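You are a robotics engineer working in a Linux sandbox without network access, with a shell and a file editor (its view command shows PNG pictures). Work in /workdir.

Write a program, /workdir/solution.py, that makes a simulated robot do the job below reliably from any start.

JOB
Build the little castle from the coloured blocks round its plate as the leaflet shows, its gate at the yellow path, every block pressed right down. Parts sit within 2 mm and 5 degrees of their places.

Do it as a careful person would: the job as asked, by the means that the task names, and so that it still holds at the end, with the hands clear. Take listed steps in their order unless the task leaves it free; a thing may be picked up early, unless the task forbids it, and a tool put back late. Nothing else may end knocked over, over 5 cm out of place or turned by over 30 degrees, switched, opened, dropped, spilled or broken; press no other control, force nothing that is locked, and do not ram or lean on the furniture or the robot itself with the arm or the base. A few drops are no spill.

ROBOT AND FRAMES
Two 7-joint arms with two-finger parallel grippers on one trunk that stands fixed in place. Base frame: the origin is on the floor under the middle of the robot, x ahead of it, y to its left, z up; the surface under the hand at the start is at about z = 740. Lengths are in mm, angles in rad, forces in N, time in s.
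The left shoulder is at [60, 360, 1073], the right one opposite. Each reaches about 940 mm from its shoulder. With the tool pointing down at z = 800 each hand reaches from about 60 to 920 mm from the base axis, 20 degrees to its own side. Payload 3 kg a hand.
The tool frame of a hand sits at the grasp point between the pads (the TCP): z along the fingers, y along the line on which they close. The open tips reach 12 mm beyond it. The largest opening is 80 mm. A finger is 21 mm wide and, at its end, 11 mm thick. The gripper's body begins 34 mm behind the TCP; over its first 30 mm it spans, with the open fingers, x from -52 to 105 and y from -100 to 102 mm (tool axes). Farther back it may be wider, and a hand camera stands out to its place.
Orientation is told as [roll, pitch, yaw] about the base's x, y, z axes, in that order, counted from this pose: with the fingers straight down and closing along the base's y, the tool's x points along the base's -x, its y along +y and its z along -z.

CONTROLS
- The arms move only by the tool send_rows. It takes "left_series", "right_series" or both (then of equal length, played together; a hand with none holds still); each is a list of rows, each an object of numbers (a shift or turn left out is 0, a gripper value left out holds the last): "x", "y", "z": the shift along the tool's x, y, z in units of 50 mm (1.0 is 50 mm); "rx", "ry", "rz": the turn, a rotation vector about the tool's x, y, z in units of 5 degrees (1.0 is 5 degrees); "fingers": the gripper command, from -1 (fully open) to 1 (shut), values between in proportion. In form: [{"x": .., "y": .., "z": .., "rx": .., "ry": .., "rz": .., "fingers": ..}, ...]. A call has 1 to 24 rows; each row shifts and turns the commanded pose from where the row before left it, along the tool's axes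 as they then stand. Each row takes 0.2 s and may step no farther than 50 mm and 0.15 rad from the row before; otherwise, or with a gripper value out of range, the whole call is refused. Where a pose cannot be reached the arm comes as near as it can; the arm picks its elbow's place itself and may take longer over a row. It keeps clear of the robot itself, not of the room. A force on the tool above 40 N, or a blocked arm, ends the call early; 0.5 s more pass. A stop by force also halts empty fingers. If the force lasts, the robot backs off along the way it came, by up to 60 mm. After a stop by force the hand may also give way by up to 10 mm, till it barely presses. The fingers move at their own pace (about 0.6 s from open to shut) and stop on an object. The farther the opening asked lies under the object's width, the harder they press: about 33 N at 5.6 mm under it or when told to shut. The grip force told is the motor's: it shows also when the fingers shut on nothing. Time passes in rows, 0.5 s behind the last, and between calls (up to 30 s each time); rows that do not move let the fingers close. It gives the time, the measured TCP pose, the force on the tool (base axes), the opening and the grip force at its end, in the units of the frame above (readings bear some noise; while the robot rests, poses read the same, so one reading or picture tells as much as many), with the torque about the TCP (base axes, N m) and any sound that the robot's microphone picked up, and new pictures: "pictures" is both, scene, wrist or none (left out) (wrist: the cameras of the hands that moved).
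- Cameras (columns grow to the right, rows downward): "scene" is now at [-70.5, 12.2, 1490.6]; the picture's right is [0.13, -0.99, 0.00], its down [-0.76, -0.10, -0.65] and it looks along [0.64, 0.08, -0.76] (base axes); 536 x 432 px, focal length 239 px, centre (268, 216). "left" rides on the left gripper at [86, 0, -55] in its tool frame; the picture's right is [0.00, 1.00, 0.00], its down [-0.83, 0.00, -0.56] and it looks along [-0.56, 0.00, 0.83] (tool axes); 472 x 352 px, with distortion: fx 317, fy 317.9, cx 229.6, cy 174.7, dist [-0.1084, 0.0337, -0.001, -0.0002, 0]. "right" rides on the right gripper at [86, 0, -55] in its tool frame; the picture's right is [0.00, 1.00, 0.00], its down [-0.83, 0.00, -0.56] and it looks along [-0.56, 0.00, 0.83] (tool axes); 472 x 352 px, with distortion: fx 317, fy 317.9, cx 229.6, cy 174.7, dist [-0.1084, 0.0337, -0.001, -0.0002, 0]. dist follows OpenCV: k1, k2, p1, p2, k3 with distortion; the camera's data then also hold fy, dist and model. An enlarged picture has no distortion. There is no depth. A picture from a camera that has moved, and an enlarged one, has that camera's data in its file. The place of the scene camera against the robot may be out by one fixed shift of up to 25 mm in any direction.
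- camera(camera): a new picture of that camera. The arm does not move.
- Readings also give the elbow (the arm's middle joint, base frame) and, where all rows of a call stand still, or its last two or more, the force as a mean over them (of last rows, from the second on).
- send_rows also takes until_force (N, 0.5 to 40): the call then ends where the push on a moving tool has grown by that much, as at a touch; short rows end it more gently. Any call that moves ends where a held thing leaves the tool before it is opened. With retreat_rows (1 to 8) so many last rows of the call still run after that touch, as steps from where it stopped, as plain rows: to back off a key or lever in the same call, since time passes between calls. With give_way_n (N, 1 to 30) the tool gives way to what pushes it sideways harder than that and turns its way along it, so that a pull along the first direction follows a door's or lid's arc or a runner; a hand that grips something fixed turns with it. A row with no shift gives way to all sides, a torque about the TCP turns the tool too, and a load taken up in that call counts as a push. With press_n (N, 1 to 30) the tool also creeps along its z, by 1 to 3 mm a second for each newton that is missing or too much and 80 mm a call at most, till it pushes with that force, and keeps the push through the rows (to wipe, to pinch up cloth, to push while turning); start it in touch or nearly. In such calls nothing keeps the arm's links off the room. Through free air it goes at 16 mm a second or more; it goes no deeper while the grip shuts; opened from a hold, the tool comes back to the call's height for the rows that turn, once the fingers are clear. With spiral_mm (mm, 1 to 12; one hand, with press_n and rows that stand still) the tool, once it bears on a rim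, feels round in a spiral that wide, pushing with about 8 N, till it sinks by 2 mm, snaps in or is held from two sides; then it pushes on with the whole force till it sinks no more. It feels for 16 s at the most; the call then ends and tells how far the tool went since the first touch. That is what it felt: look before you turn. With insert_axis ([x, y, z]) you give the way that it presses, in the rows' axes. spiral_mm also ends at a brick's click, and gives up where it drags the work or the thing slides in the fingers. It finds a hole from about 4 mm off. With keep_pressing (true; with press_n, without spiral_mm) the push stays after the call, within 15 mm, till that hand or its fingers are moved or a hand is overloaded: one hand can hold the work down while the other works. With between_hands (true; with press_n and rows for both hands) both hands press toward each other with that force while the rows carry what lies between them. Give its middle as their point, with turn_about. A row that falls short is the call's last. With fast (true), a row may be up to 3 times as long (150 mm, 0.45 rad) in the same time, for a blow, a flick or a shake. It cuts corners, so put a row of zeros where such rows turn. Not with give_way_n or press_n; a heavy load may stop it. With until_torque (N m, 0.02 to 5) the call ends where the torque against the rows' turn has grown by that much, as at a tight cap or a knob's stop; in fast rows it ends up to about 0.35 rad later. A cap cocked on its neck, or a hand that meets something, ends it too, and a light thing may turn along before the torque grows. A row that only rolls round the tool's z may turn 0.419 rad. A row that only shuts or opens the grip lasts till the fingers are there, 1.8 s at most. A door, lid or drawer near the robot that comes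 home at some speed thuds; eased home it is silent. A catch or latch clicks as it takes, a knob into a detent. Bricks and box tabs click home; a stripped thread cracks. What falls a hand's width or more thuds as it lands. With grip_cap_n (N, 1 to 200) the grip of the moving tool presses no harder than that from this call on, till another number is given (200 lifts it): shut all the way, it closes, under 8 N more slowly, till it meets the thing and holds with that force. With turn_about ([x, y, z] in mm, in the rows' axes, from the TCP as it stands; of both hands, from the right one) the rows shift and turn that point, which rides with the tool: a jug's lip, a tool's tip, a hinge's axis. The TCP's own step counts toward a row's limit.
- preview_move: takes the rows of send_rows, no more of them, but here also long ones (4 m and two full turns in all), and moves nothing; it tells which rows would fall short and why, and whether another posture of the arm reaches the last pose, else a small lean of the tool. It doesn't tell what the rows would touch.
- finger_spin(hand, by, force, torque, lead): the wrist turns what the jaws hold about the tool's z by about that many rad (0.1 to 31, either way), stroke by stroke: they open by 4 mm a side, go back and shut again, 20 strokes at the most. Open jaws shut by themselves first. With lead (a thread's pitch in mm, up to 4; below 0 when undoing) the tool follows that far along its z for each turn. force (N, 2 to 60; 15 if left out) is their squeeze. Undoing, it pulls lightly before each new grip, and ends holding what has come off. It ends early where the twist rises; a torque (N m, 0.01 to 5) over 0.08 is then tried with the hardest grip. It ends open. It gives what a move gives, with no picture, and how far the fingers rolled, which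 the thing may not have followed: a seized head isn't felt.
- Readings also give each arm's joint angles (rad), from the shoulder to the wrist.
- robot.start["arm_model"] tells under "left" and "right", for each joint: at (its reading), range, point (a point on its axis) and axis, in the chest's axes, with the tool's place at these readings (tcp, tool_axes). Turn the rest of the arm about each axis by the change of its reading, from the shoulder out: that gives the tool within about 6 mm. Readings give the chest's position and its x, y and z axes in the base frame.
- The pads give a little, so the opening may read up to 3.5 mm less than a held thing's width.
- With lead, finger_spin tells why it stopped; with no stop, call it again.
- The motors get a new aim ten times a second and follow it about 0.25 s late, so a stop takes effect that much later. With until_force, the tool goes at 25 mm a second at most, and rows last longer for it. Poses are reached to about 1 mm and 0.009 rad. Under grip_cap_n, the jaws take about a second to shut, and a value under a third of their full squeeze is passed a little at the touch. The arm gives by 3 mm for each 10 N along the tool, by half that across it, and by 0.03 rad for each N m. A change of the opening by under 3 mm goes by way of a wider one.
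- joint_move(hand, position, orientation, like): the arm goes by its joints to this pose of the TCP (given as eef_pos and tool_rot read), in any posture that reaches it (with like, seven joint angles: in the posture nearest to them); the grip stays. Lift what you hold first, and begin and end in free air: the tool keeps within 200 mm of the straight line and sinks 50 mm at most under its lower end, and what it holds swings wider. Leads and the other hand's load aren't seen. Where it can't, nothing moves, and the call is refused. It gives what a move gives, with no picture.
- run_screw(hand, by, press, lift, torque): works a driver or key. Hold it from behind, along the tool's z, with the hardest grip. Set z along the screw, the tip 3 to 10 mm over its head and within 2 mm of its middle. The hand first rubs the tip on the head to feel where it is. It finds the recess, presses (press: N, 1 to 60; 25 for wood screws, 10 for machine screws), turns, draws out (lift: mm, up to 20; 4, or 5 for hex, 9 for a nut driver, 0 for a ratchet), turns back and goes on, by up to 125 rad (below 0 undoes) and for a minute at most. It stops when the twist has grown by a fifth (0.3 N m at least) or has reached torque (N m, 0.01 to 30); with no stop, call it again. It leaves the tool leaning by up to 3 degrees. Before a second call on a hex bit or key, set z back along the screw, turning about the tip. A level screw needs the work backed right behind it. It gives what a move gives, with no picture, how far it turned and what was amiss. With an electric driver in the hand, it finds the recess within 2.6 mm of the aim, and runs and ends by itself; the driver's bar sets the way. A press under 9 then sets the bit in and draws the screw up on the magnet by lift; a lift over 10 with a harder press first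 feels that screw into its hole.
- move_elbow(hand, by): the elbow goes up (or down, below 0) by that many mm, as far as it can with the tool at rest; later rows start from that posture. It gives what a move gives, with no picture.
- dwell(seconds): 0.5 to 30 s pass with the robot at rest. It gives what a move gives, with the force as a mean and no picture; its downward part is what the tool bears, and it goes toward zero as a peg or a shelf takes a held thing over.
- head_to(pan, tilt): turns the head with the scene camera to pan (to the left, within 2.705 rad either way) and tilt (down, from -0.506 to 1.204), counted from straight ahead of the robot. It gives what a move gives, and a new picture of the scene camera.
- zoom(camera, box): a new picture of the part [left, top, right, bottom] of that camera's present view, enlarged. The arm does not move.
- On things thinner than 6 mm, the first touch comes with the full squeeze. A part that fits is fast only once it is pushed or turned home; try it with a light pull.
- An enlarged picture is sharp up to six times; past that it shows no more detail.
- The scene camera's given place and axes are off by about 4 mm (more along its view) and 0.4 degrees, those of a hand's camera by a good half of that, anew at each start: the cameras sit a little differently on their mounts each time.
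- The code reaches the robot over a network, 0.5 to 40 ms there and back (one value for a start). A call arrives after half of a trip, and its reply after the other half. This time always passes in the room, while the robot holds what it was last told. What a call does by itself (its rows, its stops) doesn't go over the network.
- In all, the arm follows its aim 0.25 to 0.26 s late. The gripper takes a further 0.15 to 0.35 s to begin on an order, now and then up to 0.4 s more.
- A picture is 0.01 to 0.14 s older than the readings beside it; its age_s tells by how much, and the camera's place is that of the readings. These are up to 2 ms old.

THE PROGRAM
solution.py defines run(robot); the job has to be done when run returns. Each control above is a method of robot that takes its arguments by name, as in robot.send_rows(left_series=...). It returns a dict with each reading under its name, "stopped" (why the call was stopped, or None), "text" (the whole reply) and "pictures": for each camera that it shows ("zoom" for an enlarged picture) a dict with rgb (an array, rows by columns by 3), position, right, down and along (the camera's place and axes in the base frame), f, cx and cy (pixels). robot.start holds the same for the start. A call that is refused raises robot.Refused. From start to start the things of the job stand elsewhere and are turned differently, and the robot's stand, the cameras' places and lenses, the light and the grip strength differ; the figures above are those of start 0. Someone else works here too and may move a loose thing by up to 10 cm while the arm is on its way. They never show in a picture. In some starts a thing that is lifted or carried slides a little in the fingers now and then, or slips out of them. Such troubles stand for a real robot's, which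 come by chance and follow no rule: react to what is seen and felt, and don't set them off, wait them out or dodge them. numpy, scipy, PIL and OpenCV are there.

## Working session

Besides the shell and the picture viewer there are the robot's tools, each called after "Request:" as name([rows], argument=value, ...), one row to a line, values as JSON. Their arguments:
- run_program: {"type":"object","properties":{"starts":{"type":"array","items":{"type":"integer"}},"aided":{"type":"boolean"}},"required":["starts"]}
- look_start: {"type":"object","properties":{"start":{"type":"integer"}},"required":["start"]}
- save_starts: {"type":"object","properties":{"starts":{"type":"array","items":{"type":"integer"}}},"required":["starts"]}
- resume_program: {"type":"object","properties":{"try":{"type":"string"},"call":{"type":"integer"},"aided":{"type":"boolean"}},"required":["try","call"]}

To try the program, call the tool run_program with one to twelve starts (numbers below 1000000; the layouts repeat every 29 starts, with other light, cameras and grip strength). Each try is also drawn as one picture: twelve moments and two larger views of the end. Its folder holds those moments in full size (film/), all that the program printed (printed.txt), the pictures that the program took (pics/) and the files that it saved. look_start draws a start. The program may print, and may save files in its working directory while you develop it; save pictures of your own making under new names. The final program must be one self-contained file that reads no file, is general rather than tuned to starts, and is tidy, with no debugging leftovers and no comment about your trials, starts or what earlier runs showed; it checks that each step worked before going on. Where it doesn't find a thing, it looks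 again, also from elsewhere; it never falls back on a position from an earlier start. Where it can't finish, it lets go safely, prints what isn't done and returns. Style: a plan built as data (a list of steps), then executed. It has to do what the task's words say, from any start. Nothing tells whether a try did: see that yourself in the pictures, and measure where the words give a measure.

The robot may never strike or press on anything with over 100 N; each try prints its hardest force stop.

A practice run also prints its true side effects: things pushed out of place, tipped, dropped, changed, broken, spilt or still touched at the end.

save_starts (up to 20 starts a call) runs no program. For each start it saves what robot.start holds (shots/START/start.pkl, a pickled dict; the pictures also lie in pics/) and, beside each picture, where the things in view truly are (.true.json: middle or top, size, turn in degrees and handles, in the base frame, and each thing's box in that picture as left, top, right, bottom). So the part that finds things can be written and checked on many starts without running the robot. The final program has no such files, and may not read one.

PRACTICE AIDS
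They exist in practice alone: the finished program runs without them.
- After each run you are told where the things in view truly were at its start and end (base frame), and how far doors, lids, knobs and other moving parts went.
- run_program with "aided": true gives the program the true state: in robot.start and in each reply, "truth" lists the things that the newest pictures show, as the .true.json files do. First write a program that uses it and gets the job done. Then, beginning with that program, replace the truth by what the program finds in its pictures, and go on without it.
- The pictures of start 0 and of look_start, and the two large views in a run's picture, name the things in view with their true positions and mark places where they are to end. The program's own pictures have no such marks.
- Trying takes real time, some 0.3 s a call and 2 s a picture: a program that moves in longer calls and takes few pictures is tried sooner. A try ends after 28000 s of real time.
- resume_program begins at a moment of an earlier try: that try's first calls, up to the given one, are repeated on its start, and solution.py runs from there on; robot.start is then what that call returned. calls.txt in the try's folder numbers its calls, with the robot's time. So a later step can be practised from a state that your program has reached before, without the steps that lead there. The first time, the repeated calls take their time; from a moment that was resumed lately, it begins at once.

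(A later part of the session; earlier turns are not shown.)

```bash
cd /workdir && cat src/a_head.py src/b_vision.py
```

```text
"""Build the block castle that the leaflet shows.

The hand cameras are calibrated on the plate, the loose blocks are found by fitting their
outlines, and each is then fetched, measured in the hand, pressed home and checked.
Lengths are in mm, angles in rad, forces in N. Poses are 4 x 4 matrices in the base frame.
"""
import itertools
from collections import Counter, namedtuple
from functools import lru_cache

import cv2
import numpy as np
from scipy import ndimage
from scipy.spatial.transform import Rotation

# What a pixel shows.
WOOD, GREY, RED, GREEN, BLUE, YELLOW, UNSEEN = range(7)
COLOURS = {RED: "red", GREEN: "green", BLUE: "blue", YELLOW: "yellow"}
GUISES = {RED: [RED], GREEN: [GREEN, YELLOW], BLUE: [BLUE], YELLOW: [YELLOW]}  # in the table's warm glow
BACKGROUND = (WOOD, GREY)
WOOD_CHROMA = (0.17, 0.48)  # redness and yellowness of the table in white light
BLEACHED_RIM = 3.5  # so much of a block's edge may lose its colour in glare or grazing light

# Seen from the path, columns 0..7 run left to right and rows 0..3 front to back.
# A slot names the first stud that its block covers and the way that the block runs from there.
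Slot = namedtuple("Slot", "step colour studs column row course runs")
PLAN = [
    Slot(2, BLUE, 3, 0, 1, 0, "back"),
    Slot(2, BLUE, 3, 7, 1, 0, "back"),
    Slot(3, RED, 3, 0, 0, 0, "across"),
    Slot(3, RED, 3, 5, 0, 0, "across"),
    Slot(4, GREEN, 1, 0, 3, 1, "back"),
    Slot(4, GREEN, 1, 7, 3, 1, "back"),
    Slot(4, YELLOW, 2, 0, 0, 1, "back"),
    Slot(4, YELLOW, 2, 7, 0, 1, "back"),
    Slot(5, GREEN, 2, 1, 0, 1, "across"),
    Slot(5, GREEN, 2, 5, 0, 1, "across"),
    Slot(6, RED, 4, 2, 0, 2, "across"),
    Slot(7, BLUE, 2, 0, 0, 2, "across"),
    Slot(7, BLUE, 2, 6, 0, 2, "across"),
    Slot(8, YELLOW, 1, 0, 0, 3, "across"),
    Slot(8, YELLOW, 2, 3, 0, 3, "across"),
    Slot(8, YELLOW, 1, 7, 0, 3, "across"),
    Slot(9, RED, 1, 0, 0, 4, "across"),
]

# A block's frame lies in the middle of its underside: x along it, z toward the studs.
PITCH = 33.0
WIDTH = 32.1
COURSE = 40.0
HEIGHT = 58.0
STUD_HALF = 13.85

# The plate's frame lies in the middle of its top face: x away from the path, y to the left.
TABLE_Z = 740.0
PLATE_HALF = (93.3, 147.3)
PLATE_THICK = 9.0
FIRST_ROW = -37.2
PATH_HALF, PATH_DEPTH = 31.1, 38.0

# The leaflet's frame lies in the middle of its lower edge: x toward its back.
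LEAFLET_HALF, LEAFLET_LENGTH, LEAFLET_LEAN = 212.0, 300.0, 0.52

PAD_CENTRE = 3.5    # along the tool's z
FINGER_REACH = 12.0
GRIP_HEIGHT = 36.0  # of the TCP in a block: the fingertips clear the studs of the course below
HOVER = 75.0        # above a grasp or a seat, where the hand looks before it goes down
DRAG = 90.0         # how far a block that can't be grasped is slid
MARGIN = 70.0       # from the table's edge to where a block may be put
PRESS_FORCE, FIRM_FORCE = 16.0, 30.0
DOWN = np.array([0.0, 0.0, -1.0])
MOVES, MISHAPS = 30, 10  # allowed for one slot


class Mishap(Exception):
    """A step did not go as planned."""


def kind(thing):
    return thing.colour, thing.studs


# ---------------------------------------------------------------- geometry

def turn(vector):
    return cv2.Rodrigues(np.asarray(vector, float))[0]


def turn_vector(rotation):
    sine = (rotation - rotation.T)[[2, 0, 1], [1, 2, 0]] / 2
    length = np.linalg.norm(sine)
    angle = np.arctan2(length, (np.trace(rotation) - 1) / 2)
    return sine * angle / length if length > 1e-9 else cv2.Rodrigues(rotation)[0][:, 0]


def cross(a, b):
    return np.array([a[1] * b[2] - a[2] * b[1], a[2] * b[0] - a[0] * b[2], a[0] * b[1] - a[1] * b[0]])


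def unit(vector):
    return vector / (np.sqrt(vector @ vector) + 1e-12)


def frame(position=(0, 0, 0), rotation=np.eye(3)):
    pose = np.eye(4)
    pose[:3, :3], pose[:3, 3] = rotation, position
    return pose


def spin(vector):
    return frame(rotation=turn(vector))


def level(x, y, z, yaw):
    return frame((x, y, z), turn((0, 0, yaw)))


def lifted(pose, height):
    return frame((0, 0, height)) @ pose


def lean_of(tool):
    return np.arccos(np.clip(-tool[2, 2], -1, 1))


def way_in(tool):
    """The steepest way down that keeps the pads in their planes."""
    return unit(DOWN + tool[2, 1] * tool[:3, 1])


def backed(tool, distance):
    return frame(-distance * way_in(tool)) @ tool


def inverse(pose):
    return frame(-pose[:3, :3].T @ pose[:3, 3], pose[:3, :3].T)


def transform(pose, points):
    return np.asarray(points, float) @ pose[:3, :3].T + pose[:3, 3]


def heading(pose):
    return np.arctan2(pose[1, 0], pose[0, 0])


def wrap(angle):
    return (angle + np.pi) % (2 * np.pi) - np.pi


def apart(first, second):
    """The distance and the angle between two poses."""
    step = inverse(first) @ second
    return np.linalg.norm(step[:3, 3]), np.linalg.norm(turn_vector(step[:3, :3]))


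def pointing_down(roll, pitch, yaw):
    return turn((0, 0, yaw)) @ turn((0, pitch, 0)) @ turn((roll, 0, 0)) @ np.diag([-1.0, 1.0, -1.0])


def corners(low, high):
    return np.array(list(itertools.product(*zip(low, high))), float)


# A shape is a list of convex parts, each given by its vertices.

def rounded_rectangle(half_x, half_y, radius, z):
    return np.array([(sx * (half_x - radius + radius * np.cos(a)), sy * (half_y - radius + radius * np.sin(a)), z)
                     for sx in (1, -1) for sy in (1, -1) for a in np.linspace(0, np.pi / 2, 3)])


def stud_part(x, y, base):
    angles = np.linspace(0, 2 * np.pi, 24, endpoint=False)
    ring = np.c_[np.cos(angles), np.sin(angles)]
    ring /= (np.abs(ring) ** 2.7).sum(1, keepdims=True) ** (1 / 2.7)
    profile = [(STUD_HALF, 0.0)] + [(STUD_HALF - 7 * (1 - np.cos(a)), 12.3 + 7 * np.sin(a))
                                    for a in np.linspace(0, np.pi / 2, 5)]
    return np.vstack([np.c_[ring * half + (x, y), np.full(len(ring), base + z)] for half, z in profile])


def half_length(studs):
    return (PITCH * (studs - 1) + WIDTH) / 2


def stud_places(studs):
    return PITCH * (np.arange(studs) - (studs - 1) / 2)


@lru_cache(None)
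def block_shape(studs):
    body = np.vstack([rounded_rectangle(half_length(studs) - inset, WIDTH / 2 - inset, 2, z)
                      for inset, z in ((0, 0), (0, COURSE - 2), (2, COURSE))])
    return [body] + [stud_part(x, 0, COURSE) for x in stud_places(studs)]


def surface(low, high, spacing):
    """Points on the faces of a box."""
    axes = [np.linspace(a, b, int(np.ceil((b - a) / spacing)) + 1) for a, b in zip(low, high)]
    points = np.array(list(itertools.product(*axes)))
    return points[((points == low) | (points == high)).any(1)]


@lru_cache(None)
def block_points(studs):
    return surface((-half_length(studs), -WIDTH / 2, 0), (half_length(studs), WIDTH / 2, HEIGHT), 20)


PLATE_SHAPE = [np.vstack([rounded_rectangle(*PLATE_HALF, 3, z) for z in (-0.5, 0.5 - PLATE_THICK)])] + [
    stud_part(FIRST_ROW + PITCH * row, y, 0) for row in range(4) for y in stud_places(8)]
PATH_SHAPE = [corners((-PLATE_HALF[0], -PATH_HALF, 0), (PATH_DEPTH - PLATE_HALF[0], PATH_HALF, 0.1))]
LEAFLET_SHAPE = [transform(spin((0, LEAFLET_LEAN, 0)), corners((0, -LEAFLET_HALF, 0), (2, LEAFLET_HALF, LEAFLET_LENGTH)))]


class Boxes:
    """Solid boxes, each given as (pose, low corner, high corner)."""

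    def __init__(self, boxes):
        self.into = np.array([inverse(pose @ frame(np.add(low, high) / 2)) for pose, low, high in boxes])
        self.half = np.array([np.subtract(high, low) / 2 for _, low, high in boxes])[:, None]

    def local(self, points):
        return points @ self.into[:, :3, :3].transpose(0, 2, 1) + self.into[:, None, :3, 3]

    def distances(self, points):
        """From each box to each point; below zero inside."""
        beyond = np.abs(self.local(points)) - self.half
        return np.sqrt((np.maximum(beyond, 0) ** 2).sum(2)) + np.minimum(beyond.max(2), 0)

    def distance(self, points):
        return self.distances(points).min(0)

    def gaps(self, spheres):
        """From each box to the nearest of the spheres (x, y, z, radius)."""
        return (self.distances(spheres[:, :3]) - spheres[:, 3]).min(1)

    def hide(self, points, eye):
        """Which of the points a box hides from the eye."""
        start = self.local(eye[None])
        way = self.local(points) - start + 1e-9
        first, second = (-self.half - start) / way, (self.half - start) / way
        enters, leaves = np.minimum(first, second).max(2), np.maximum(first, second).min(2)
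        return ((enters < leaves) & (enters < 0.99) & (leaves > 0)).any(0)


class Block:
    """A block of one row of studs, at a pose."""

    def __init__(self, colour, studs, pose):
        self.colour, self.studs, self.pose = colour, studs, pose
        self.shape = block_shape(studs)
        self.examined = False  # from close by and from all sides

    def at(self, pose):
        return Block(self.colour, self.studs, pose)

    def centre(self):
        return transform(self.pose, (0, 0, HEIGHT / 2))

    def standing(self):
        """Whether it stands upright on the table."""
        return self.pose[2, 2] > 0.999 and abs(self.pose[2, 3] - TABLE_Z) < 1

    def remoteness(self):
        """How often it has to be taken up and tilted before its studs are on top."""
        up = self.pose[2, :3]
        if np.abs(up).argmax() == 2:
            return 0 if up[2] > 0 else 2
        return 2 if np.abs(up).argmax() == 1 and self.studs > 2 else 1

    def points(self):
        return transform(self.pose, block_points(self.studs))

    def crown(self):
        """The shape of whatever is uppermost. Only that keeps its colour: the sides may mirror the table."""
        up = np.sign(self.pose[2, :3]) * np.eye(3)[np.abs(self.pose[2, :3]).argmax()]
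        top = (self.shape[0] @ up).max() - 1
        return [part + np.maximum(top - part @ up, 0)[:, None] * up for part in self.shape]

    def boxes(self):
        half, reach = half_length(self.studs), stud_places(self.studs)[-1] + STUD_HALF
        return [(self.pose, (-half, -WIDTH / 2, 0), (half, WIDTH / 2, COURSE)),
                (self.pose, (-reach, -STUD_HALF, COURSE), (reach, STUD_HALF, HEIGHT))]



def boxes_of(blocks):
    return [box for block in blocks for box in block.boxes()]


def without(things, thing):
    return [other for other in things if other is not thing]

# ---------------------------------------------------------------- pictures

def classify(chroma, clipped):
    """Label pixels by their colour ratios, which light and shade hardly change. Clipped ones lack some red."""
    redness, yellowness = chroma[..., 0], chroma[..., 1]
    labels = np.full(redness.shape, WOOD, np.uint8)
    labels[redness + yellowness < 0.45] = GREY
    labels[yellowness - 2 * redness > 0.6] = YELLOW
    labels[redness < np.where(labels == YELLOW, -0.1, -0.24)] = GREEN
    labels[clipped & (labels != YELLOW) & (yellowness > 0.17)] = WOOD
    labels[yellowness < np.clip(0.8 * redness - 0.08, -0.1, -0.01)] = BLUE
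    labels[redness > np.clip(1.6 * yellowness, 0.45, 0.72)] = RED
    return labels


def sample(image, pixels, interpolation=cv2.INTER_NEAREST, outside=UNSEEN):
    if not pixels.size:
        return np.zeros(pixels.shape[:-1] + image.shape[2:], image.dtype)
    pixels = pixels.astype(np.float32)
    return cv2.remap(image, pixels[..., 0], pixels[..., 1], interpolation, borderValue=outside)


def grown(mask, radius):
    return cv2.distanceTransform((~mask).astype(np.uint8), cv2.DIST_L2, 3) <= radius


class Picture:
    """An undistorted, labelled picture. A hand's picture is placed by the tool and the arm's mount."""

    def __init__(self, data, gains=(1, 1, 1), arm=None):
        self.focal = np.array([data["f"], data.get("fy", data["f"])])
        self.middle = np.array([data["cx"], data["cy"]]) - 0.5
        rgb = data["rgb"]
        if data.get("dist") is not None:
            matrix = np.vstack([np.c_[np.diag(self.focal), self.middle], (0, 0, 1)])
            rgb = cv2.undistort(rgb, matrix, np.array(data["dist"], float))
        self.clipped = rgb[..., 0] > 249
        self.rgb = rgb * np.array(gains, np.float32)
        self.logs = np.log(cv2.GaussianBlur(self.rgb, (0, 0), 0.7) + 4)
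        self.chroma = -np.diff(self.logs, axis=2)
        self.labels = classify(self.chroma, self.clipped)
        if arm is None:
            self.camera = frame(data["position"], np.c_[data["right"], data["down"], data["along"]])
        else:
            self.tool = arm.tool
            self.camera = arm.tool @ arm.mount
            fingers = grown(self.silhouette(finger_shape(arm.gap + 3), arm.tool), 14)
            self.labels[fingers & np.isin(self.labels, BACKGROUND)] = UNSEEN

    def pixels(self, points):
        """Where points given in the camera's frame show."""
        return points[..., :2] / np.maximum(points[..., 2:], 5.0) * self.focal + self.middle

    def project(self, points):
        return self.pixels(transform(inverse(self.camera), points))

    def scale(self, point):
        """Pixels per mm at a point."""
        return self.focal[0] / max(transform(inverse(self.camera), point)[2], 30.0)

    def shows(self, point, margin=0.0):
        pixel, border = self.project(point), margin * self.scale(point)
        return bool(np.all(pixel > border) and np.all(pixel < np.array(self.labels.shape[::-1]) - border))

    def fill(self, parts):
        mask = np.zeros(self.labels.shape, np.uint8)
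        for pixels in parts:
            hull = cv2.convexHull(np.clip(pixels * 16, -3e5, 3e5).round().astype(np.int32))
            cv2.fillConvexPoly(mask, hull, 1, shift=4)
        return mask

    def silhouette(self, shape, pose):
        return self.fill([self.project(transform(pose, part)) for part in shape]) > 0

    def outline(self, shape, relative):
        """Points on the outline of a shape posed in the camera's frame, with their pixels and normals."""
        parts = [self.pixels(transform(relative, part)) for part in shape]
        points, normals = [], []
        for part, pixels in zip(shape, parts):
            first = cv2.convexHull(pixels.astype(np.float32), returnPoints=False)[:, 0]
            second = np.roll(first, -1)
            sides = pixels[second] - pixels[first]
            lengths = np.hypot(*sides.T) + 1e-9
            ends = np.cumsum(lengths)
            marks = np.arange(1.0, ends[-1], max(3.0, ends[-1] / 400))
            side = np.searchsorted(ends, marks)
            back = ((ends[side] - marks) / lengths[side])[:, None]
            points.append(part[first[side]] * back + part[second[side]] * (1 - back))
            normals.append(sides[side, ::-1] * (1, -1) / lengths[side, None])
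        points, normals = np.vstack(points), np.vstack(normals)
        pixels = self.pixels(transform(relative, points))
        free = sample(self.fill(parts), (pixels + 2.5 * normals)[None])[0] == 0
        return points[free], pixels[free], normals[free]

    def edges(self, pixels, normals, inside, outside, reach, rim):
        """How far along each normal the nearest change from inside to outside lies; nan for none.
< truncated lines 389-553 >
...mple(picture.labels, picture.project(self.points(z)))

    def search(self, layers, patterns, radius, yaws, window=np.s_[:, :]):
        """The (x, y, yaw) at which the patterns, functions of local x and y, suit their layers best."""
        ticks = np.arange(-(radius // self.cell), radius // self.cell + 1) * self.cell
        x, y = np.meshgrid(ticks, ticks, indexing="ij")
        best = (-np.inf,)
        for yaw in yaws:
            local = np.cos(yaw) * x + np.sin(yaw) * y, np.cos(yaw) * y - np.sin(yaw) * x
            score = sum(cv2.filter2D(layer[window].astype(np.float32), -1, pattern(*local).astype(np.float32),
                                     borderType=cv2.BORDER_CONSTANT) for layer, pattern in zip(layers, patterns))
            cell = np.unravel_index(score.argmax(), score.shape)
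            best = max(best, (score[cell], self.x[window][cell], self.y[window][cell], yaw))
        return best[1:]


def white_balance(data):
    """The gains that give the table its usual colour in a picture of it."""
    picture = Picture(data)
    pixels = picture.project(Map((380, -450), (850, 450), 4.0).points(TABLE_Z))
    usable = sample(np.uint8(~picture.clipped), pixels, outside=0) > 0
    chroma = sample(picture.chroma, pixels)[usable]
    wood = np.median(chroma[chroma.sum(1) >= np.percentile(chroma.sum(1), 30)], 0)
    for _ in range(4):
        distances = np.linalg.norm(chroma - wood, axis=1)
        wood = np.median(chroma[distances < distances.min() + 0.12], 0)
    redness, yellowness = wood - WOOD_CHROMA
    return np.exp([-redness, 0, yellowness])


def rectangle(x, y, low, high, half_y):
    return (x >= low) & (x <= high) & (np.abs(y) <= half_y)


def spot_plate(picture, low, high):
    """Roughly where the grey plate with its yellow path lies."""
    grid = Map(low, high, 4.0)
    labels = grid.labels(picture, TABLE_Z + PLATE_THICK)
    half_x, half_y = PLATE_HALF

    def plate(x, y):
        return 2.0 * rectangle(x, y, -half_x, half_x, half_y) - rectangle(x, y, -half_x - 30, half_x + 30, half_y + 30)

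    def path(x, y):
        return 4.0 * rectangle(x, y, -half_x, PATH_DEPTH - half_x, PATH_HALF)

    grey = (labels == GREY) - 1.0 * (labels == WOOD)
    x, y, yaw = grid.search([grey, (labels == YELLOW) - 0.5 * (labels == GREY)], [plate, path], 220,
                            np.radians(np.arange(-180, 180, 4)))
    pose = level(x, y, TABLE_Z + PLATE_THICK, yaw)
    for shape, label in ((PLATE_SHAPE, GREY), (PATH_SHAPE, YELLOW)):
        shown = picture.labels[picture.silhouette(shape, pose)]
        if (shown == label).sum() <= 0.3 * len(shown):
            return None
    return pose


def calibrate(albums, plate):
    """The plate's pose and the cameras' mounts that together explain each hand's pictures of the plate."""
    def plate_of(values):
        return level(*(plate[:3, 3] + values[:3]), heading(plate) + values[3])

    def mount_of(values, hand):
        shift, angles = values[4:].reshape(-1, 2, 3)[hand]
        return NOMINAL_MOUNT @ frame(shift, turn(angles))

    sights = []
    for hand, album in enumerate(albums):
        for picture in album:
            def relative(values, tool=picture.tool, hand=hand):
                return inverse(tool @ mount_of(values, hand)) @ plate_of(values)
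            sights += [Sight(picture, PLATE_SHAPE, relative, [GREY], [WOOD]),
                       Sight(picture, PATH_SHAPE, relative, [YELLOW, WOOD], [GREY])]
    spreads = [10, 10, 0.1, 0.1] + ([1] * 3 + [0.003] * 3) * len(albums)
    values, agreeing = fit(np.zeros(len(spreads)), spreads, sights, (14, 9, 5, 3, 2, 2))
    if agreeing < 60 * len(sights) or min(map(len, albums)) < 2:
        raise Mishap("the plate's outline is not clear in the hands' pictures")
    return plate_of(values), [mount_of(values, hand) for hand in range(len(albums))]


def find_leaflet(pictures, plate):
    """The pose of the leaflet, from its pale lower edge behind the plate."""
    grid = Map(plate[:2, 3] + (PLATE_HALF[0], -600), plate[:2, 3] + (650, 600), 4.0)
    views = [grid.labels(picture, TABLE_Z + 2) for picture in pictures]
    pale, wood = (sum(1.0 * (labels == label) for labels in views) for label in BACKGROUND[::-1])
    layer = (pale - 2 * wood) / (pale + 2 * wood + 0.5)

    def edge(x, y):
        return 2.0 * rectangle(x, y, 0, 30, LEAFLET_HALF) - rectangle(x, y, -30, 30, LEAFLET_HALF + 30)

    x, y, yaw = grid.search([layer], [edge], 250, heading(plate) + np.radians(np.arange(-40, 41, 2)))
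    pose = level(x, y, TABLE_Z + 2, yaw)
    pose_of = sliding(pose, pose[:3, 3])
    sights = [Sight(picture, LEAFLET_SHAPE, lambda values, view=inverse(picture.camera): view @ pose_of(values),
                    [GREY], [WOOD]) for picture in pictures if picture.shows(pose[:3, 3], -100)]
    values, agreeing = fit(np.zeros(3), (10, 10, 0.1), sights, (10, 6, 3))
    return pose_of(values) if agreeing > 60 else None


def find_table(pictures, grid):
    """The outline of as much of the table's top as the pictures show: the widest stretch of one wood."""
    points = grid.points(TABLE_Z)
    wood = np.array([grid.labels(picture, TABLE_Z) == WOOD for picture in pictures])
    redness = np.array([sample(picture.chroma, picture.project(points))[..., 0] for picture in pictures])
    alike = wood & (np.abs(redness - np.median(redness[wood])) < 0.14)
    parts = ndimage.label(ndimage.binary_opening(2 * alike.sum(0) > wood.sum(0), np.ones((7, 7))))[0]
    largest = 1 + np.bincount(parts.ravel(), minlength=2)[1:].argmax()
    return cv2.convexHull(points[parts == largest][:, :2].astype(np.float32))


def resting(studs):
    """The ways in which a block can rest on the table: upright, on either end, on either side, upside down."""
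    middle, quarter = frame((0, 0, -COURSE / 2)), np.pi / 2
    return [frame((0, 0, TABLE_Z))] + [
        frame((0, 0, TABLE_Z + height), turn(way * quarter * np.array(axis))) @ middle
        for height, axis in ((half_length(studs), (0, 1, 0)), (WIDTH / 2, (1, 0, 0))) for way in (1, -1)
    ] + [frame((0, 0, TABLE_Z + HEIGHT), turn((np.pi, 0, 0)))]


def best_views(pictures, point):
    def slant(picture):
        ray = point - picture.camera[:3, 3]
        return np.linalg.norm(ray) ** 2 / -ray[2]
    return sorted((picture for picture in pictures if picture.shows(point)), key=slant)[:4]


def settle(block, pictures, reaches, others):
    """The block, slid on the table to where its outline suits the pictures."""
    return fit_block(block, sliding(block.pose, block.centre()), (8, 8, 0.3), pictures, reaches, others)[0]


def identify(grid, patch, window, colour, pictures, others):
    """The upright block that best explains a patch of footprint, if any does."""
    views = best_views(pictures, grid.points(TABLE_Z + 25)[patch].mean(0))
    trials = []
    for studs in sorted({slot.studs for slot in PLAN if slot.colour == colour}):
        def footprint(x, y, half=half_length(studs)):
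            return rectangle(x, y, -half, half, WIDTH / 2)

        x, y, yaw = grid.search([2.0 * patch - 1], [footprint], 72, np.radians(np.arange(0, 180, 7.5)), window)
        for offset in np.radians((0, 30, 60) if studs == 1 else (0,)):
            block = settle(Block(colour, studs, level(x, y, TABLE_Z, yaw + offset)), views, (8, 6, 4, 3, 2), others)
            trials.append((match(block, views, others), block))
    agreement, block = max(trials, key=lambda trial: trial[0].gain)
    return block if agreement.fill > 0.8 and agreement.spill < 0.5 and agreement.seen > 600 else None


def find_blocks(pictures, grid, fixed, built):
    """The blocks that stand on the table, found where all views agree that a column is filled with one colour."""
    votes = np.zeros((UNSEEN + 1, *grid.x.shape))
    for picture in pictures:
        castle = np.zeros(picture.labels.shape, bool)
        for block in built:
            castle |= picture.silhouette(block.shape, block.pose)
        bleached = grown(np.isin(picture.labels, list(COLOURS)), 3) & (picture.labels <= GREY)
        labels = np.where(grown(castle, 2) | bleached, UNSEEN, picture.labels).astype(np.uint8)
        for height in (30, 34, 38):
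            votes += sample(labels, picture.project(grid.points(TABLE_Z + height))) == np.arange(UNSEEN + 1)[:, None, None]
    free = fixed.distance(grid.points(TABLE_Z + 5).reshape(-1, 3)).reshape(grid.x.shape) > 0
    leading = votes[RED:UNSEEN].argmax(0) + RED
    blocks = []
    for colour in COLOURS:
        filled = free & (leading == colour) & (votes[colour] >= 2) & (votes[colour] > 3 * (votes[WOOD] + votes[GREY]))
        while True:
            filled = cv2.morphologyEx(filled.astype(np.uint8), cv2.MORPH_OPEN, np.ones((3, 3), np.uint8))
            count, parts, stats, _ = cv2.connectedComponentsWithStats(filled, connectivity=4)
            if count < 2 or stats[1:, cv2.CC_STAT_AREA].max() * grid.cell ** 2 < 350:
                break
            largest = 1 + stats[1:, cv2.CC_STAT_AREA].argmax()
            left, top, width, height = stats[largest, :4]
            window = np.s_[max(top - 25, 0):top + height + 25, max(left - 25, 0):left + width + 25]
            patch = parts == largest
            block = identify(grid, patch, window, colour, pictures, blocks + built)
            if block is not None:
                covered = Boxes(block.boxes()).distance(grid.points(TABLE_Z + 27)[patch]) < 7
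                if covered.any():
                    blocks.append(block)
                    patch[patch] = covered
            filled[patch] = 0
    return blocks


def unexplained(picture, known, margin=3):
    """A picture's labels without what the known things, each a (shape, pose, colours), account for."""
    hidden = grown(np.isin(picture.labels, list(COLOURS)), 2) & (picture.labels <= GREY)
    for shape, pose, colours in known:
        hidden |= grown(picture.silhouette(shape, pose), margin) & np.isin(picture.labels, [*colours, *BACKGROUND])
    return np.where(hidden, UNSEEN, picture.labels).astype(np.uint8)


def evidence(grid, heights, colour, pictures, known):
    """For each cell at each height, the votes for an unknown thing of that colour, less those against it."""
    worth = np.zeros(UNSEEN + 1, np.float32)
    worth[colour], worth[list(BACKGROUND)] = 1, -2
    votes = np.zeros((*grid.x.shape, len(heights)), np.float32)
    for picture in pictures:
        image = worth[unexplained(picture, known)]
        for layer, height in enumerate(heights):
            votes[..., layer] += sample(image, picture.project(grid.points(height)), outside=0)
    return votes


def spot_stray(grid, colour, pictures, known):
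    """Roughly where an unknown thing of this colour lies, at whatever height; None if nowhere."""
    heights = np.arange(TABLE_Z + 4, TABLE_Z + 260, grid.cell)
    votes = evidence(grid, heights, colour, pictures, known)
    votes = ndimage.uniform_filter(votes, int(12 // grid.cell) * 2 + 1, mode="constant", cval=-1)
    best = np.unravel_index(votes.argmax(), votes.shape)
    if votes[best] < 0.8:
        return None
    parts = ndimage.label(votes > 0.6 * votes[best])[0]
    cells = np.argwhere(parts == parts[best]).mean(0)
    return np.r_[grid.low, heights[0]] + grid.cell * cells


def rough_poses(studs, point, colour, pictures, known, fixed):
    """Poses, all different, in which a block lies best within what the pictures show near a point."""
    grid = Map(point[:2] - 130, point[:2] + 130, 4.0)
    heights = point[2] + np.arange(-130, 130, grid.cell)
    votes = evidence(grid, heights, colour, pictures, known)
    for layer, height in enumerate(heights):
        votes[..., layer][fixed.distance(grid.points(height).reshape(-1, 3)).reshape(grid.x.shape) < 0] = -len(pictures)
    votes = ndimage.uniform_filter(votes, 2)
    half = half_length(studs) - 3
    body = np.vstack([surface((-half, -13, 3), (half, 13, COURSE - 3), 13)]
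                     + [surface((x - 6, -6, HEIGHT - 6), (x + 6, 6, HEIGHT - 6), 12) for x in stud_places(studs)])
    body = body - (0, 0, HEIGHT / 2)
    rotations = Rotation.random(4000, random_state=0).as_matrix()
    cells = np.round(body @ rotations.transpose(0, 2, 1) / grid.cell + 32.5).astype(int)
    shifts = np.array(list(itertools.product(range(-6, 7, 2), repeat=3)))
    strides = np.array([votes.shape[1] * votes.shape[2], votes.shape[2], 1])
    indices = cells @ strides
    scores = np.array([votes.ravel()[indices + shift].mean(1) for shift in shifts @ strides])
    chosen = []
    for index in np.argsort(-scores.max(0)):
        if all(np.abs(np.diag(rotations[index].T @ other[:3, :3])).min() < 0.93 for other in chosen):
            chosen.append(frame(point + grid.cell * shifts[scores[:, index].argmax()], rotations[index]))
            if len(chosen) == 6:
                break
    return [pose @ spin((flip, 0, 0)) @ frame((0, 0, -HEIGHT / 2)) for pose in chosen for flip in (0, np.pi)]


def floating(pose, pivot):
    """Poses reached by any shift and any turn about pivot."""
    return lambda values: frame(pivot + values[:3], turn(values[3:])) @ frame(-pivot) @ pose


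def fit_stray(colour, sizes, point, pictures, known, fixed, others):
    """The block, lying anyhow, that best explains the pictures of a point; None if none does."""
    screen = Boxes(boxes_of(others)) if others else None
    outside = [label for label in (*BACKGROUND, *COLOURS) if label != colour]
    maps = [unexplained(picture, known) for picture in pictures]

    def refined(block, reaches):
        pose_of = floating(block.pose, block.centre())
        sights = [Sight(picture, block.shape, lambda values, view=inverse(picture.camera): view @ pose_of(values),
                        [colour], outside, 0, screen) for picture in pictures]
        return block.at(pose_of(fit(np.zeros(6), (5, 5, 5, 0.15, 0.15, 0.15), sights, reaches)[0]))

    def gain(block):
        total = 0.0
        for picture, labels in zip(pictures, maps):
            inside = labels[picture.silhouette(block.shape, block.pose)]
            total += ((inside == colour).sum() - (inside <= GREY).sum()) / picture.scale(point) ** 2
        return total

    trials = [refined(Block(colour, studs, pose), (9, 7, 5, 3))
              for studs in sizes for pose in rough_poses(studs, point, colour, pictures, known, fixed)]
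    block = max((refined(block, (4, 3, 2, 2)) for block in sorted(trials, key=gain)[-4:]), key=gain)
    for rest in resting(block.studs):
        if rest[2, :3] @ block.pose[2, :3] > 0.99 and abs(block.at(rest).centre()[2] - block.centre()[2]) < 3.5:
            pose = level(0, 0, 0, heading(block.pose @ inverse(rest))) @ rest
            block = block.at(frame((block.centre() - block.at(pose).centre()) * (1, 1, 0)) @ pose)
            block = settle(block, pictures, (3, 2), others)
    agreement = match(block, pictures, others)
    block.examined = True
    return block if agreement.fill > 0.8 and agreement.seen > 600 else None
```

```bash
cd /workdir && sed -n 92,265p src/b_vision.py
```

```text
        pixels = self.pixels(transform(relative, points))
        free = sample(self.fill(parts), (pixels + 2.5 * normals)[None])[0] == 0
        return points[free], pixels[free], normals[free]

    def edges(self, pixels, normals, inside, outside, reach, rim):
        """How far along each normal the nearest change from inside to outside lies; nan for none.

        The labels may end up to rim short of it, where glare or grazing light bleach a block.
        With no labels given for outside, any clear step in colour counts.
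        """
        def profile(image, offsets, interpolation=cv2.INTER_LINEAR):
            return sample(image, pixels[:, None] + normals[:, None] * offsets[..., None], interpolation)

        def jumps_in(image, offsets):
            values = profile(image, offsets)
            return np.linalg.norm(values[:, 6:] - values[:, :-6], axis=2)

        steps = np.arange(-reach - rim - 3, reach + 3.1, 0.5)
        labels = profile(self.labels, steps, cv2.INTER_NEAREST)
        within = np.isin(labels, inside)
        windows = np.lib.stride_tricks.sliding_window_view
        if outside is None:
            jumps = windows(jumps_in(self.logs, steps), 6, 1)
            changes = (jumps.argmax(2) == 2) & (jumps[..., 2] > 0.2) & within[:, :-11] & (labels[:, 11:] != UNSEEN)
        else:
            beyond = np.isin(labels, outside)
            changes = windows(within, 12, 1)[..., :6].all(2) & ~within[:, 6:-5] & windows(beyond, 12, 1)[..., 9:].all(2)
        places = steps[5:-6] + 0.25
        offsets = places[np.where(changes, np.abs(places), np.inf).argmin(1)]
        if rim:
            steps = np.arange(-3, rim + 2, 0.5)
            jumps = jumps_in(self.chroma, offsets[:, None] + steps)
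            clear = jumps >= np.maximum(0.45 * jumps.max(1, keepdims=True), 0.1)
            clear[:, 1:] &= jumps[:, 1:] >= jumps[:, :-1]
            offsets = offsets + np.where(clear, steps[3:-3], 0).max(1)
        for _ in range(2):
            colours = profile(self.rgb, offsets[:, None] + np.arange(-2.5, 2.6, 0.5))
            colours = colours - colours[:, -1:]
            contrast = (colours[:, 0] ** 2).sum(1)
            share = np.clip((colours * colours[:, :1]).sum(2) / (contrast[:, None] + 1), 0, 1)
            offsets = offsets + share.sum(1) / 2 - 2.75
        return np.where(changes.any(1) & (contrast > 100) & (np.abs(offsets) < reach + 1), offsets, np.nan)


# A shape seen in a picture: relative(values) is its pose in the camera's frame, inside and outside are
# the labels at its outline, and screen holds what may hide it. A block's colour ends somewhere between
# two outlines: leeway is 1 for the inner one and -1 for the outer one.
Sight = namedtuple("Sight", "picture shape relative inside outside leeway screen", defaults=(0, None))


def find_outline(sight, values, reach):
    """The outline points of a sight that meet an edge within reach (mm), their normals and those edges."""
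    picture, relative = sight.picture, sight.relative(values)
    points, pixels, normals = picture.outline(sight.shape, relative)
    if len(points) and sight.screen is not None:
        shown = ~sight.screen.hide(transform(picture.camera @ relative, points), picture.camera[:3, 3])
        points, pixels, normals = points[shown], pixels[shown], normals[shown]
    if not len(points):
        return points, normals, pixels, 1.0
    scale = picture.focal[0] / max(relative[2, 3], 30.0)
    span = max(3.0, reach * scale)
    offsets = picture.edges(pixels, normals, sight.inside, sight.outside, span, abs(sight.leeway) * BLEACHED_RIM * scale)
    met = offsets * sight.leeway < 1 + scale
    return points[met], normals[met], pixels[met] + normals[met] * offsets[met, None], span


def fit(start, spreads, sights, reaches):
    """Adjust the values until the outlines lie on the pictures' edges.

    Gives the values and the number of outline points that agree with them.
    """
    start = np.array(start, float)
    values, stiffness, agreeing = start.copy(), 1 / np.array(spreads, float) ** 2, 0
    for reach in reaches:
        outlines = [find_outline(sight, values, reach) for sight in sights]

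        def misfit(trial):
            return np.concatenate([np.zeros(0)] + [
                ((sight.picture.pixels(transform(sight.relative(trial), points)) - edges) * normals).sum(1)
                for sight, (points, normals, edges, _) in zip(sights, outlines)])

        errors = misfit(values)
        if len(errors) < 10:
            return values, 0
        tolerance = np.concatenate([np.full(len(points), span / 4) for points, _, _, span in outlines])
        slopes = np.stack([(misfit(values + 1e-4 * axis) - errors) / 1e-4 for axis in np.eye(len(values))], 1)
        step = np.zeros(len(values))
        for _ in range(8):
            weights = 1 / (1 + ((errors + slopes @ step) / tolerance) ** 2)
            step = -np.linalg.solve(slopes.T @ (slopes * weights[:, None]) + np.diag(stiffness),
                                    slopes.T @ (weights * errors) + stiffness * (values - start))
        values = values + step
        agreeing = int((np.abs(errors + slopes @ step) < 2 * tolerance).sum())
    return values, agreeing


def fit_block(block, pose_of, spreads, pictures, reaches, others=()):
    """The block in that pose_of(values) which suits the pictures best, and how many outline points agree."""
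    outside = [label for label in (*BACKGROUND, *COLOURS) if label != block.colour]
    screen = Boxes(boxes_of(others)) if others else None
    sights = [Sight(picture, shape, lambda values, view=inverse(picture.camera): view @ pose_of(values),
                    [block.colour], outside, leeway, screen)
              for picture in pictures for shape, leeway in ((block.shape, -1), (block.crown(), 1))]
    values, agreeing = fit(np.zeros(len(spreads)), spreads, sights, reaches)
    return block.at(pose_of(values)), agreeing


def fit_held(load, picture):
    """How a held block (posed in the tool's frame) sits between the pads, where it can only slide and swing.

    None if it isn't there.
    """
    def pose_of(values):
        return frame(values[:3], turn((0, values[3], 0))) @ load.pose

    view = inverse(picture.camera) @ picture.tool
    sight = Sight(picture, load.shape, lambda values: view @ pose_of(values), [load.colour, WOOD], None)
    best = (70, load.pose)  # with less of an outline than this, it is taken to sit as before
    for along, down, swing in itertools.product((0, -5, 5), (0, 6, 12, 18), (0, -0.12, 0.12)):
        values, agreeing = fit((along, 0, down, swing), (1, 0.5, 1, 0.02), [sight], (3, 2, 1, 1))
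        _, pixels, normals = picture.outline(load.shape, sight.relative(values))
        within, beyond = sample(picture.labels, np.array([pixels - 4 * normals, pixels + 4 * normals])) == load.colour
        merit = (agreeing + (within & ~beyond).sum()) * (1.25 if along == down == swing == 0 else 1)
        best = max(best, (merit, pose_of(values * (1, 0, 1, 1))), key=lambda pair: pair[0])
    return load.at(best[1]) if match(load.at(picture.tool @ best[1]), [picture]).fill > 0.9 else None


def sliding(pose, pivot):
    """Poses reached by shifting along x and y and turning about the upright through pivot."""
    return lambda values: level(*(pivot + (values[0], values[1], 0)), values[2]) @ frame(-pivot) @ pose


Match = namedtuple("Match", "seen fill spill gain")


def match(block, pictures, others=()):
    """How well a block explains the pictures.

    seen: the area of its colour in its silhouettes; fill: the share of that against plain background
    on its crown; spill: the share of its surroundings with its colour that no other block accounts for.
    """
    own = pale = empty = spilt = around = 0.0
    for picture in pictures:
        scale = picture.scale(block.centre())
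        inside = picture.silhouette(block.shape, block.pose)
        coloured = picture.labels == block.colour
        lacking = picture.silhouette(block.crown(), block.pose) & (picture.labels <= GREY)
        pale += lacking.sum() / scale ** 2
        empty += (lacking & ~grown(coloured, 1 + BLEACHED_RIM * scale)).sum() / scale ** 2
        for other in others:
            if other.colour == block.colour and np.linalg.norm(other.centre() - block.centre()) < 250:
                coloured &= ~grown(picture.silhouette(other.shape, other.pose), 1 + scale)
        ring = grown(inside, 1 + 6 * scale) & ~grown(inside, 1 + 1.5 * scale)
        own += (inside & coloured).sum() / scale ** 2
        spilt += (ring & coloured).sum() / scale ** 2
        around += ring.sum() / scale ** 2
    return Match(own, own / (own + empty + 1), spilt / (around + 1), own - pale - empty)


class Map:
    """A grid of cells on a level plane."""

    def __init__(self, low, high, cell):
        self.low, self.cell = np.array(low, float), cell
        self.x, self.y = np.meshgrid(np.arange(low[0], high[0], cell), np.arange(low[1], high[1], cell), indexing="ij")

    def points(self, z):
        return np.stack([self.x, self.y, np.full(self.x.shape, z)], -1)

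    def labels(self, picture, z):
        return sample(picture.labels, picture.project(self.points(z)))

    def search(self, layers, patterns, radius, yaws, window=np.s_[:, :]):
        """The (x, y, yaw) at which the patterns, functions of local x and y, suit their layers best."""
```

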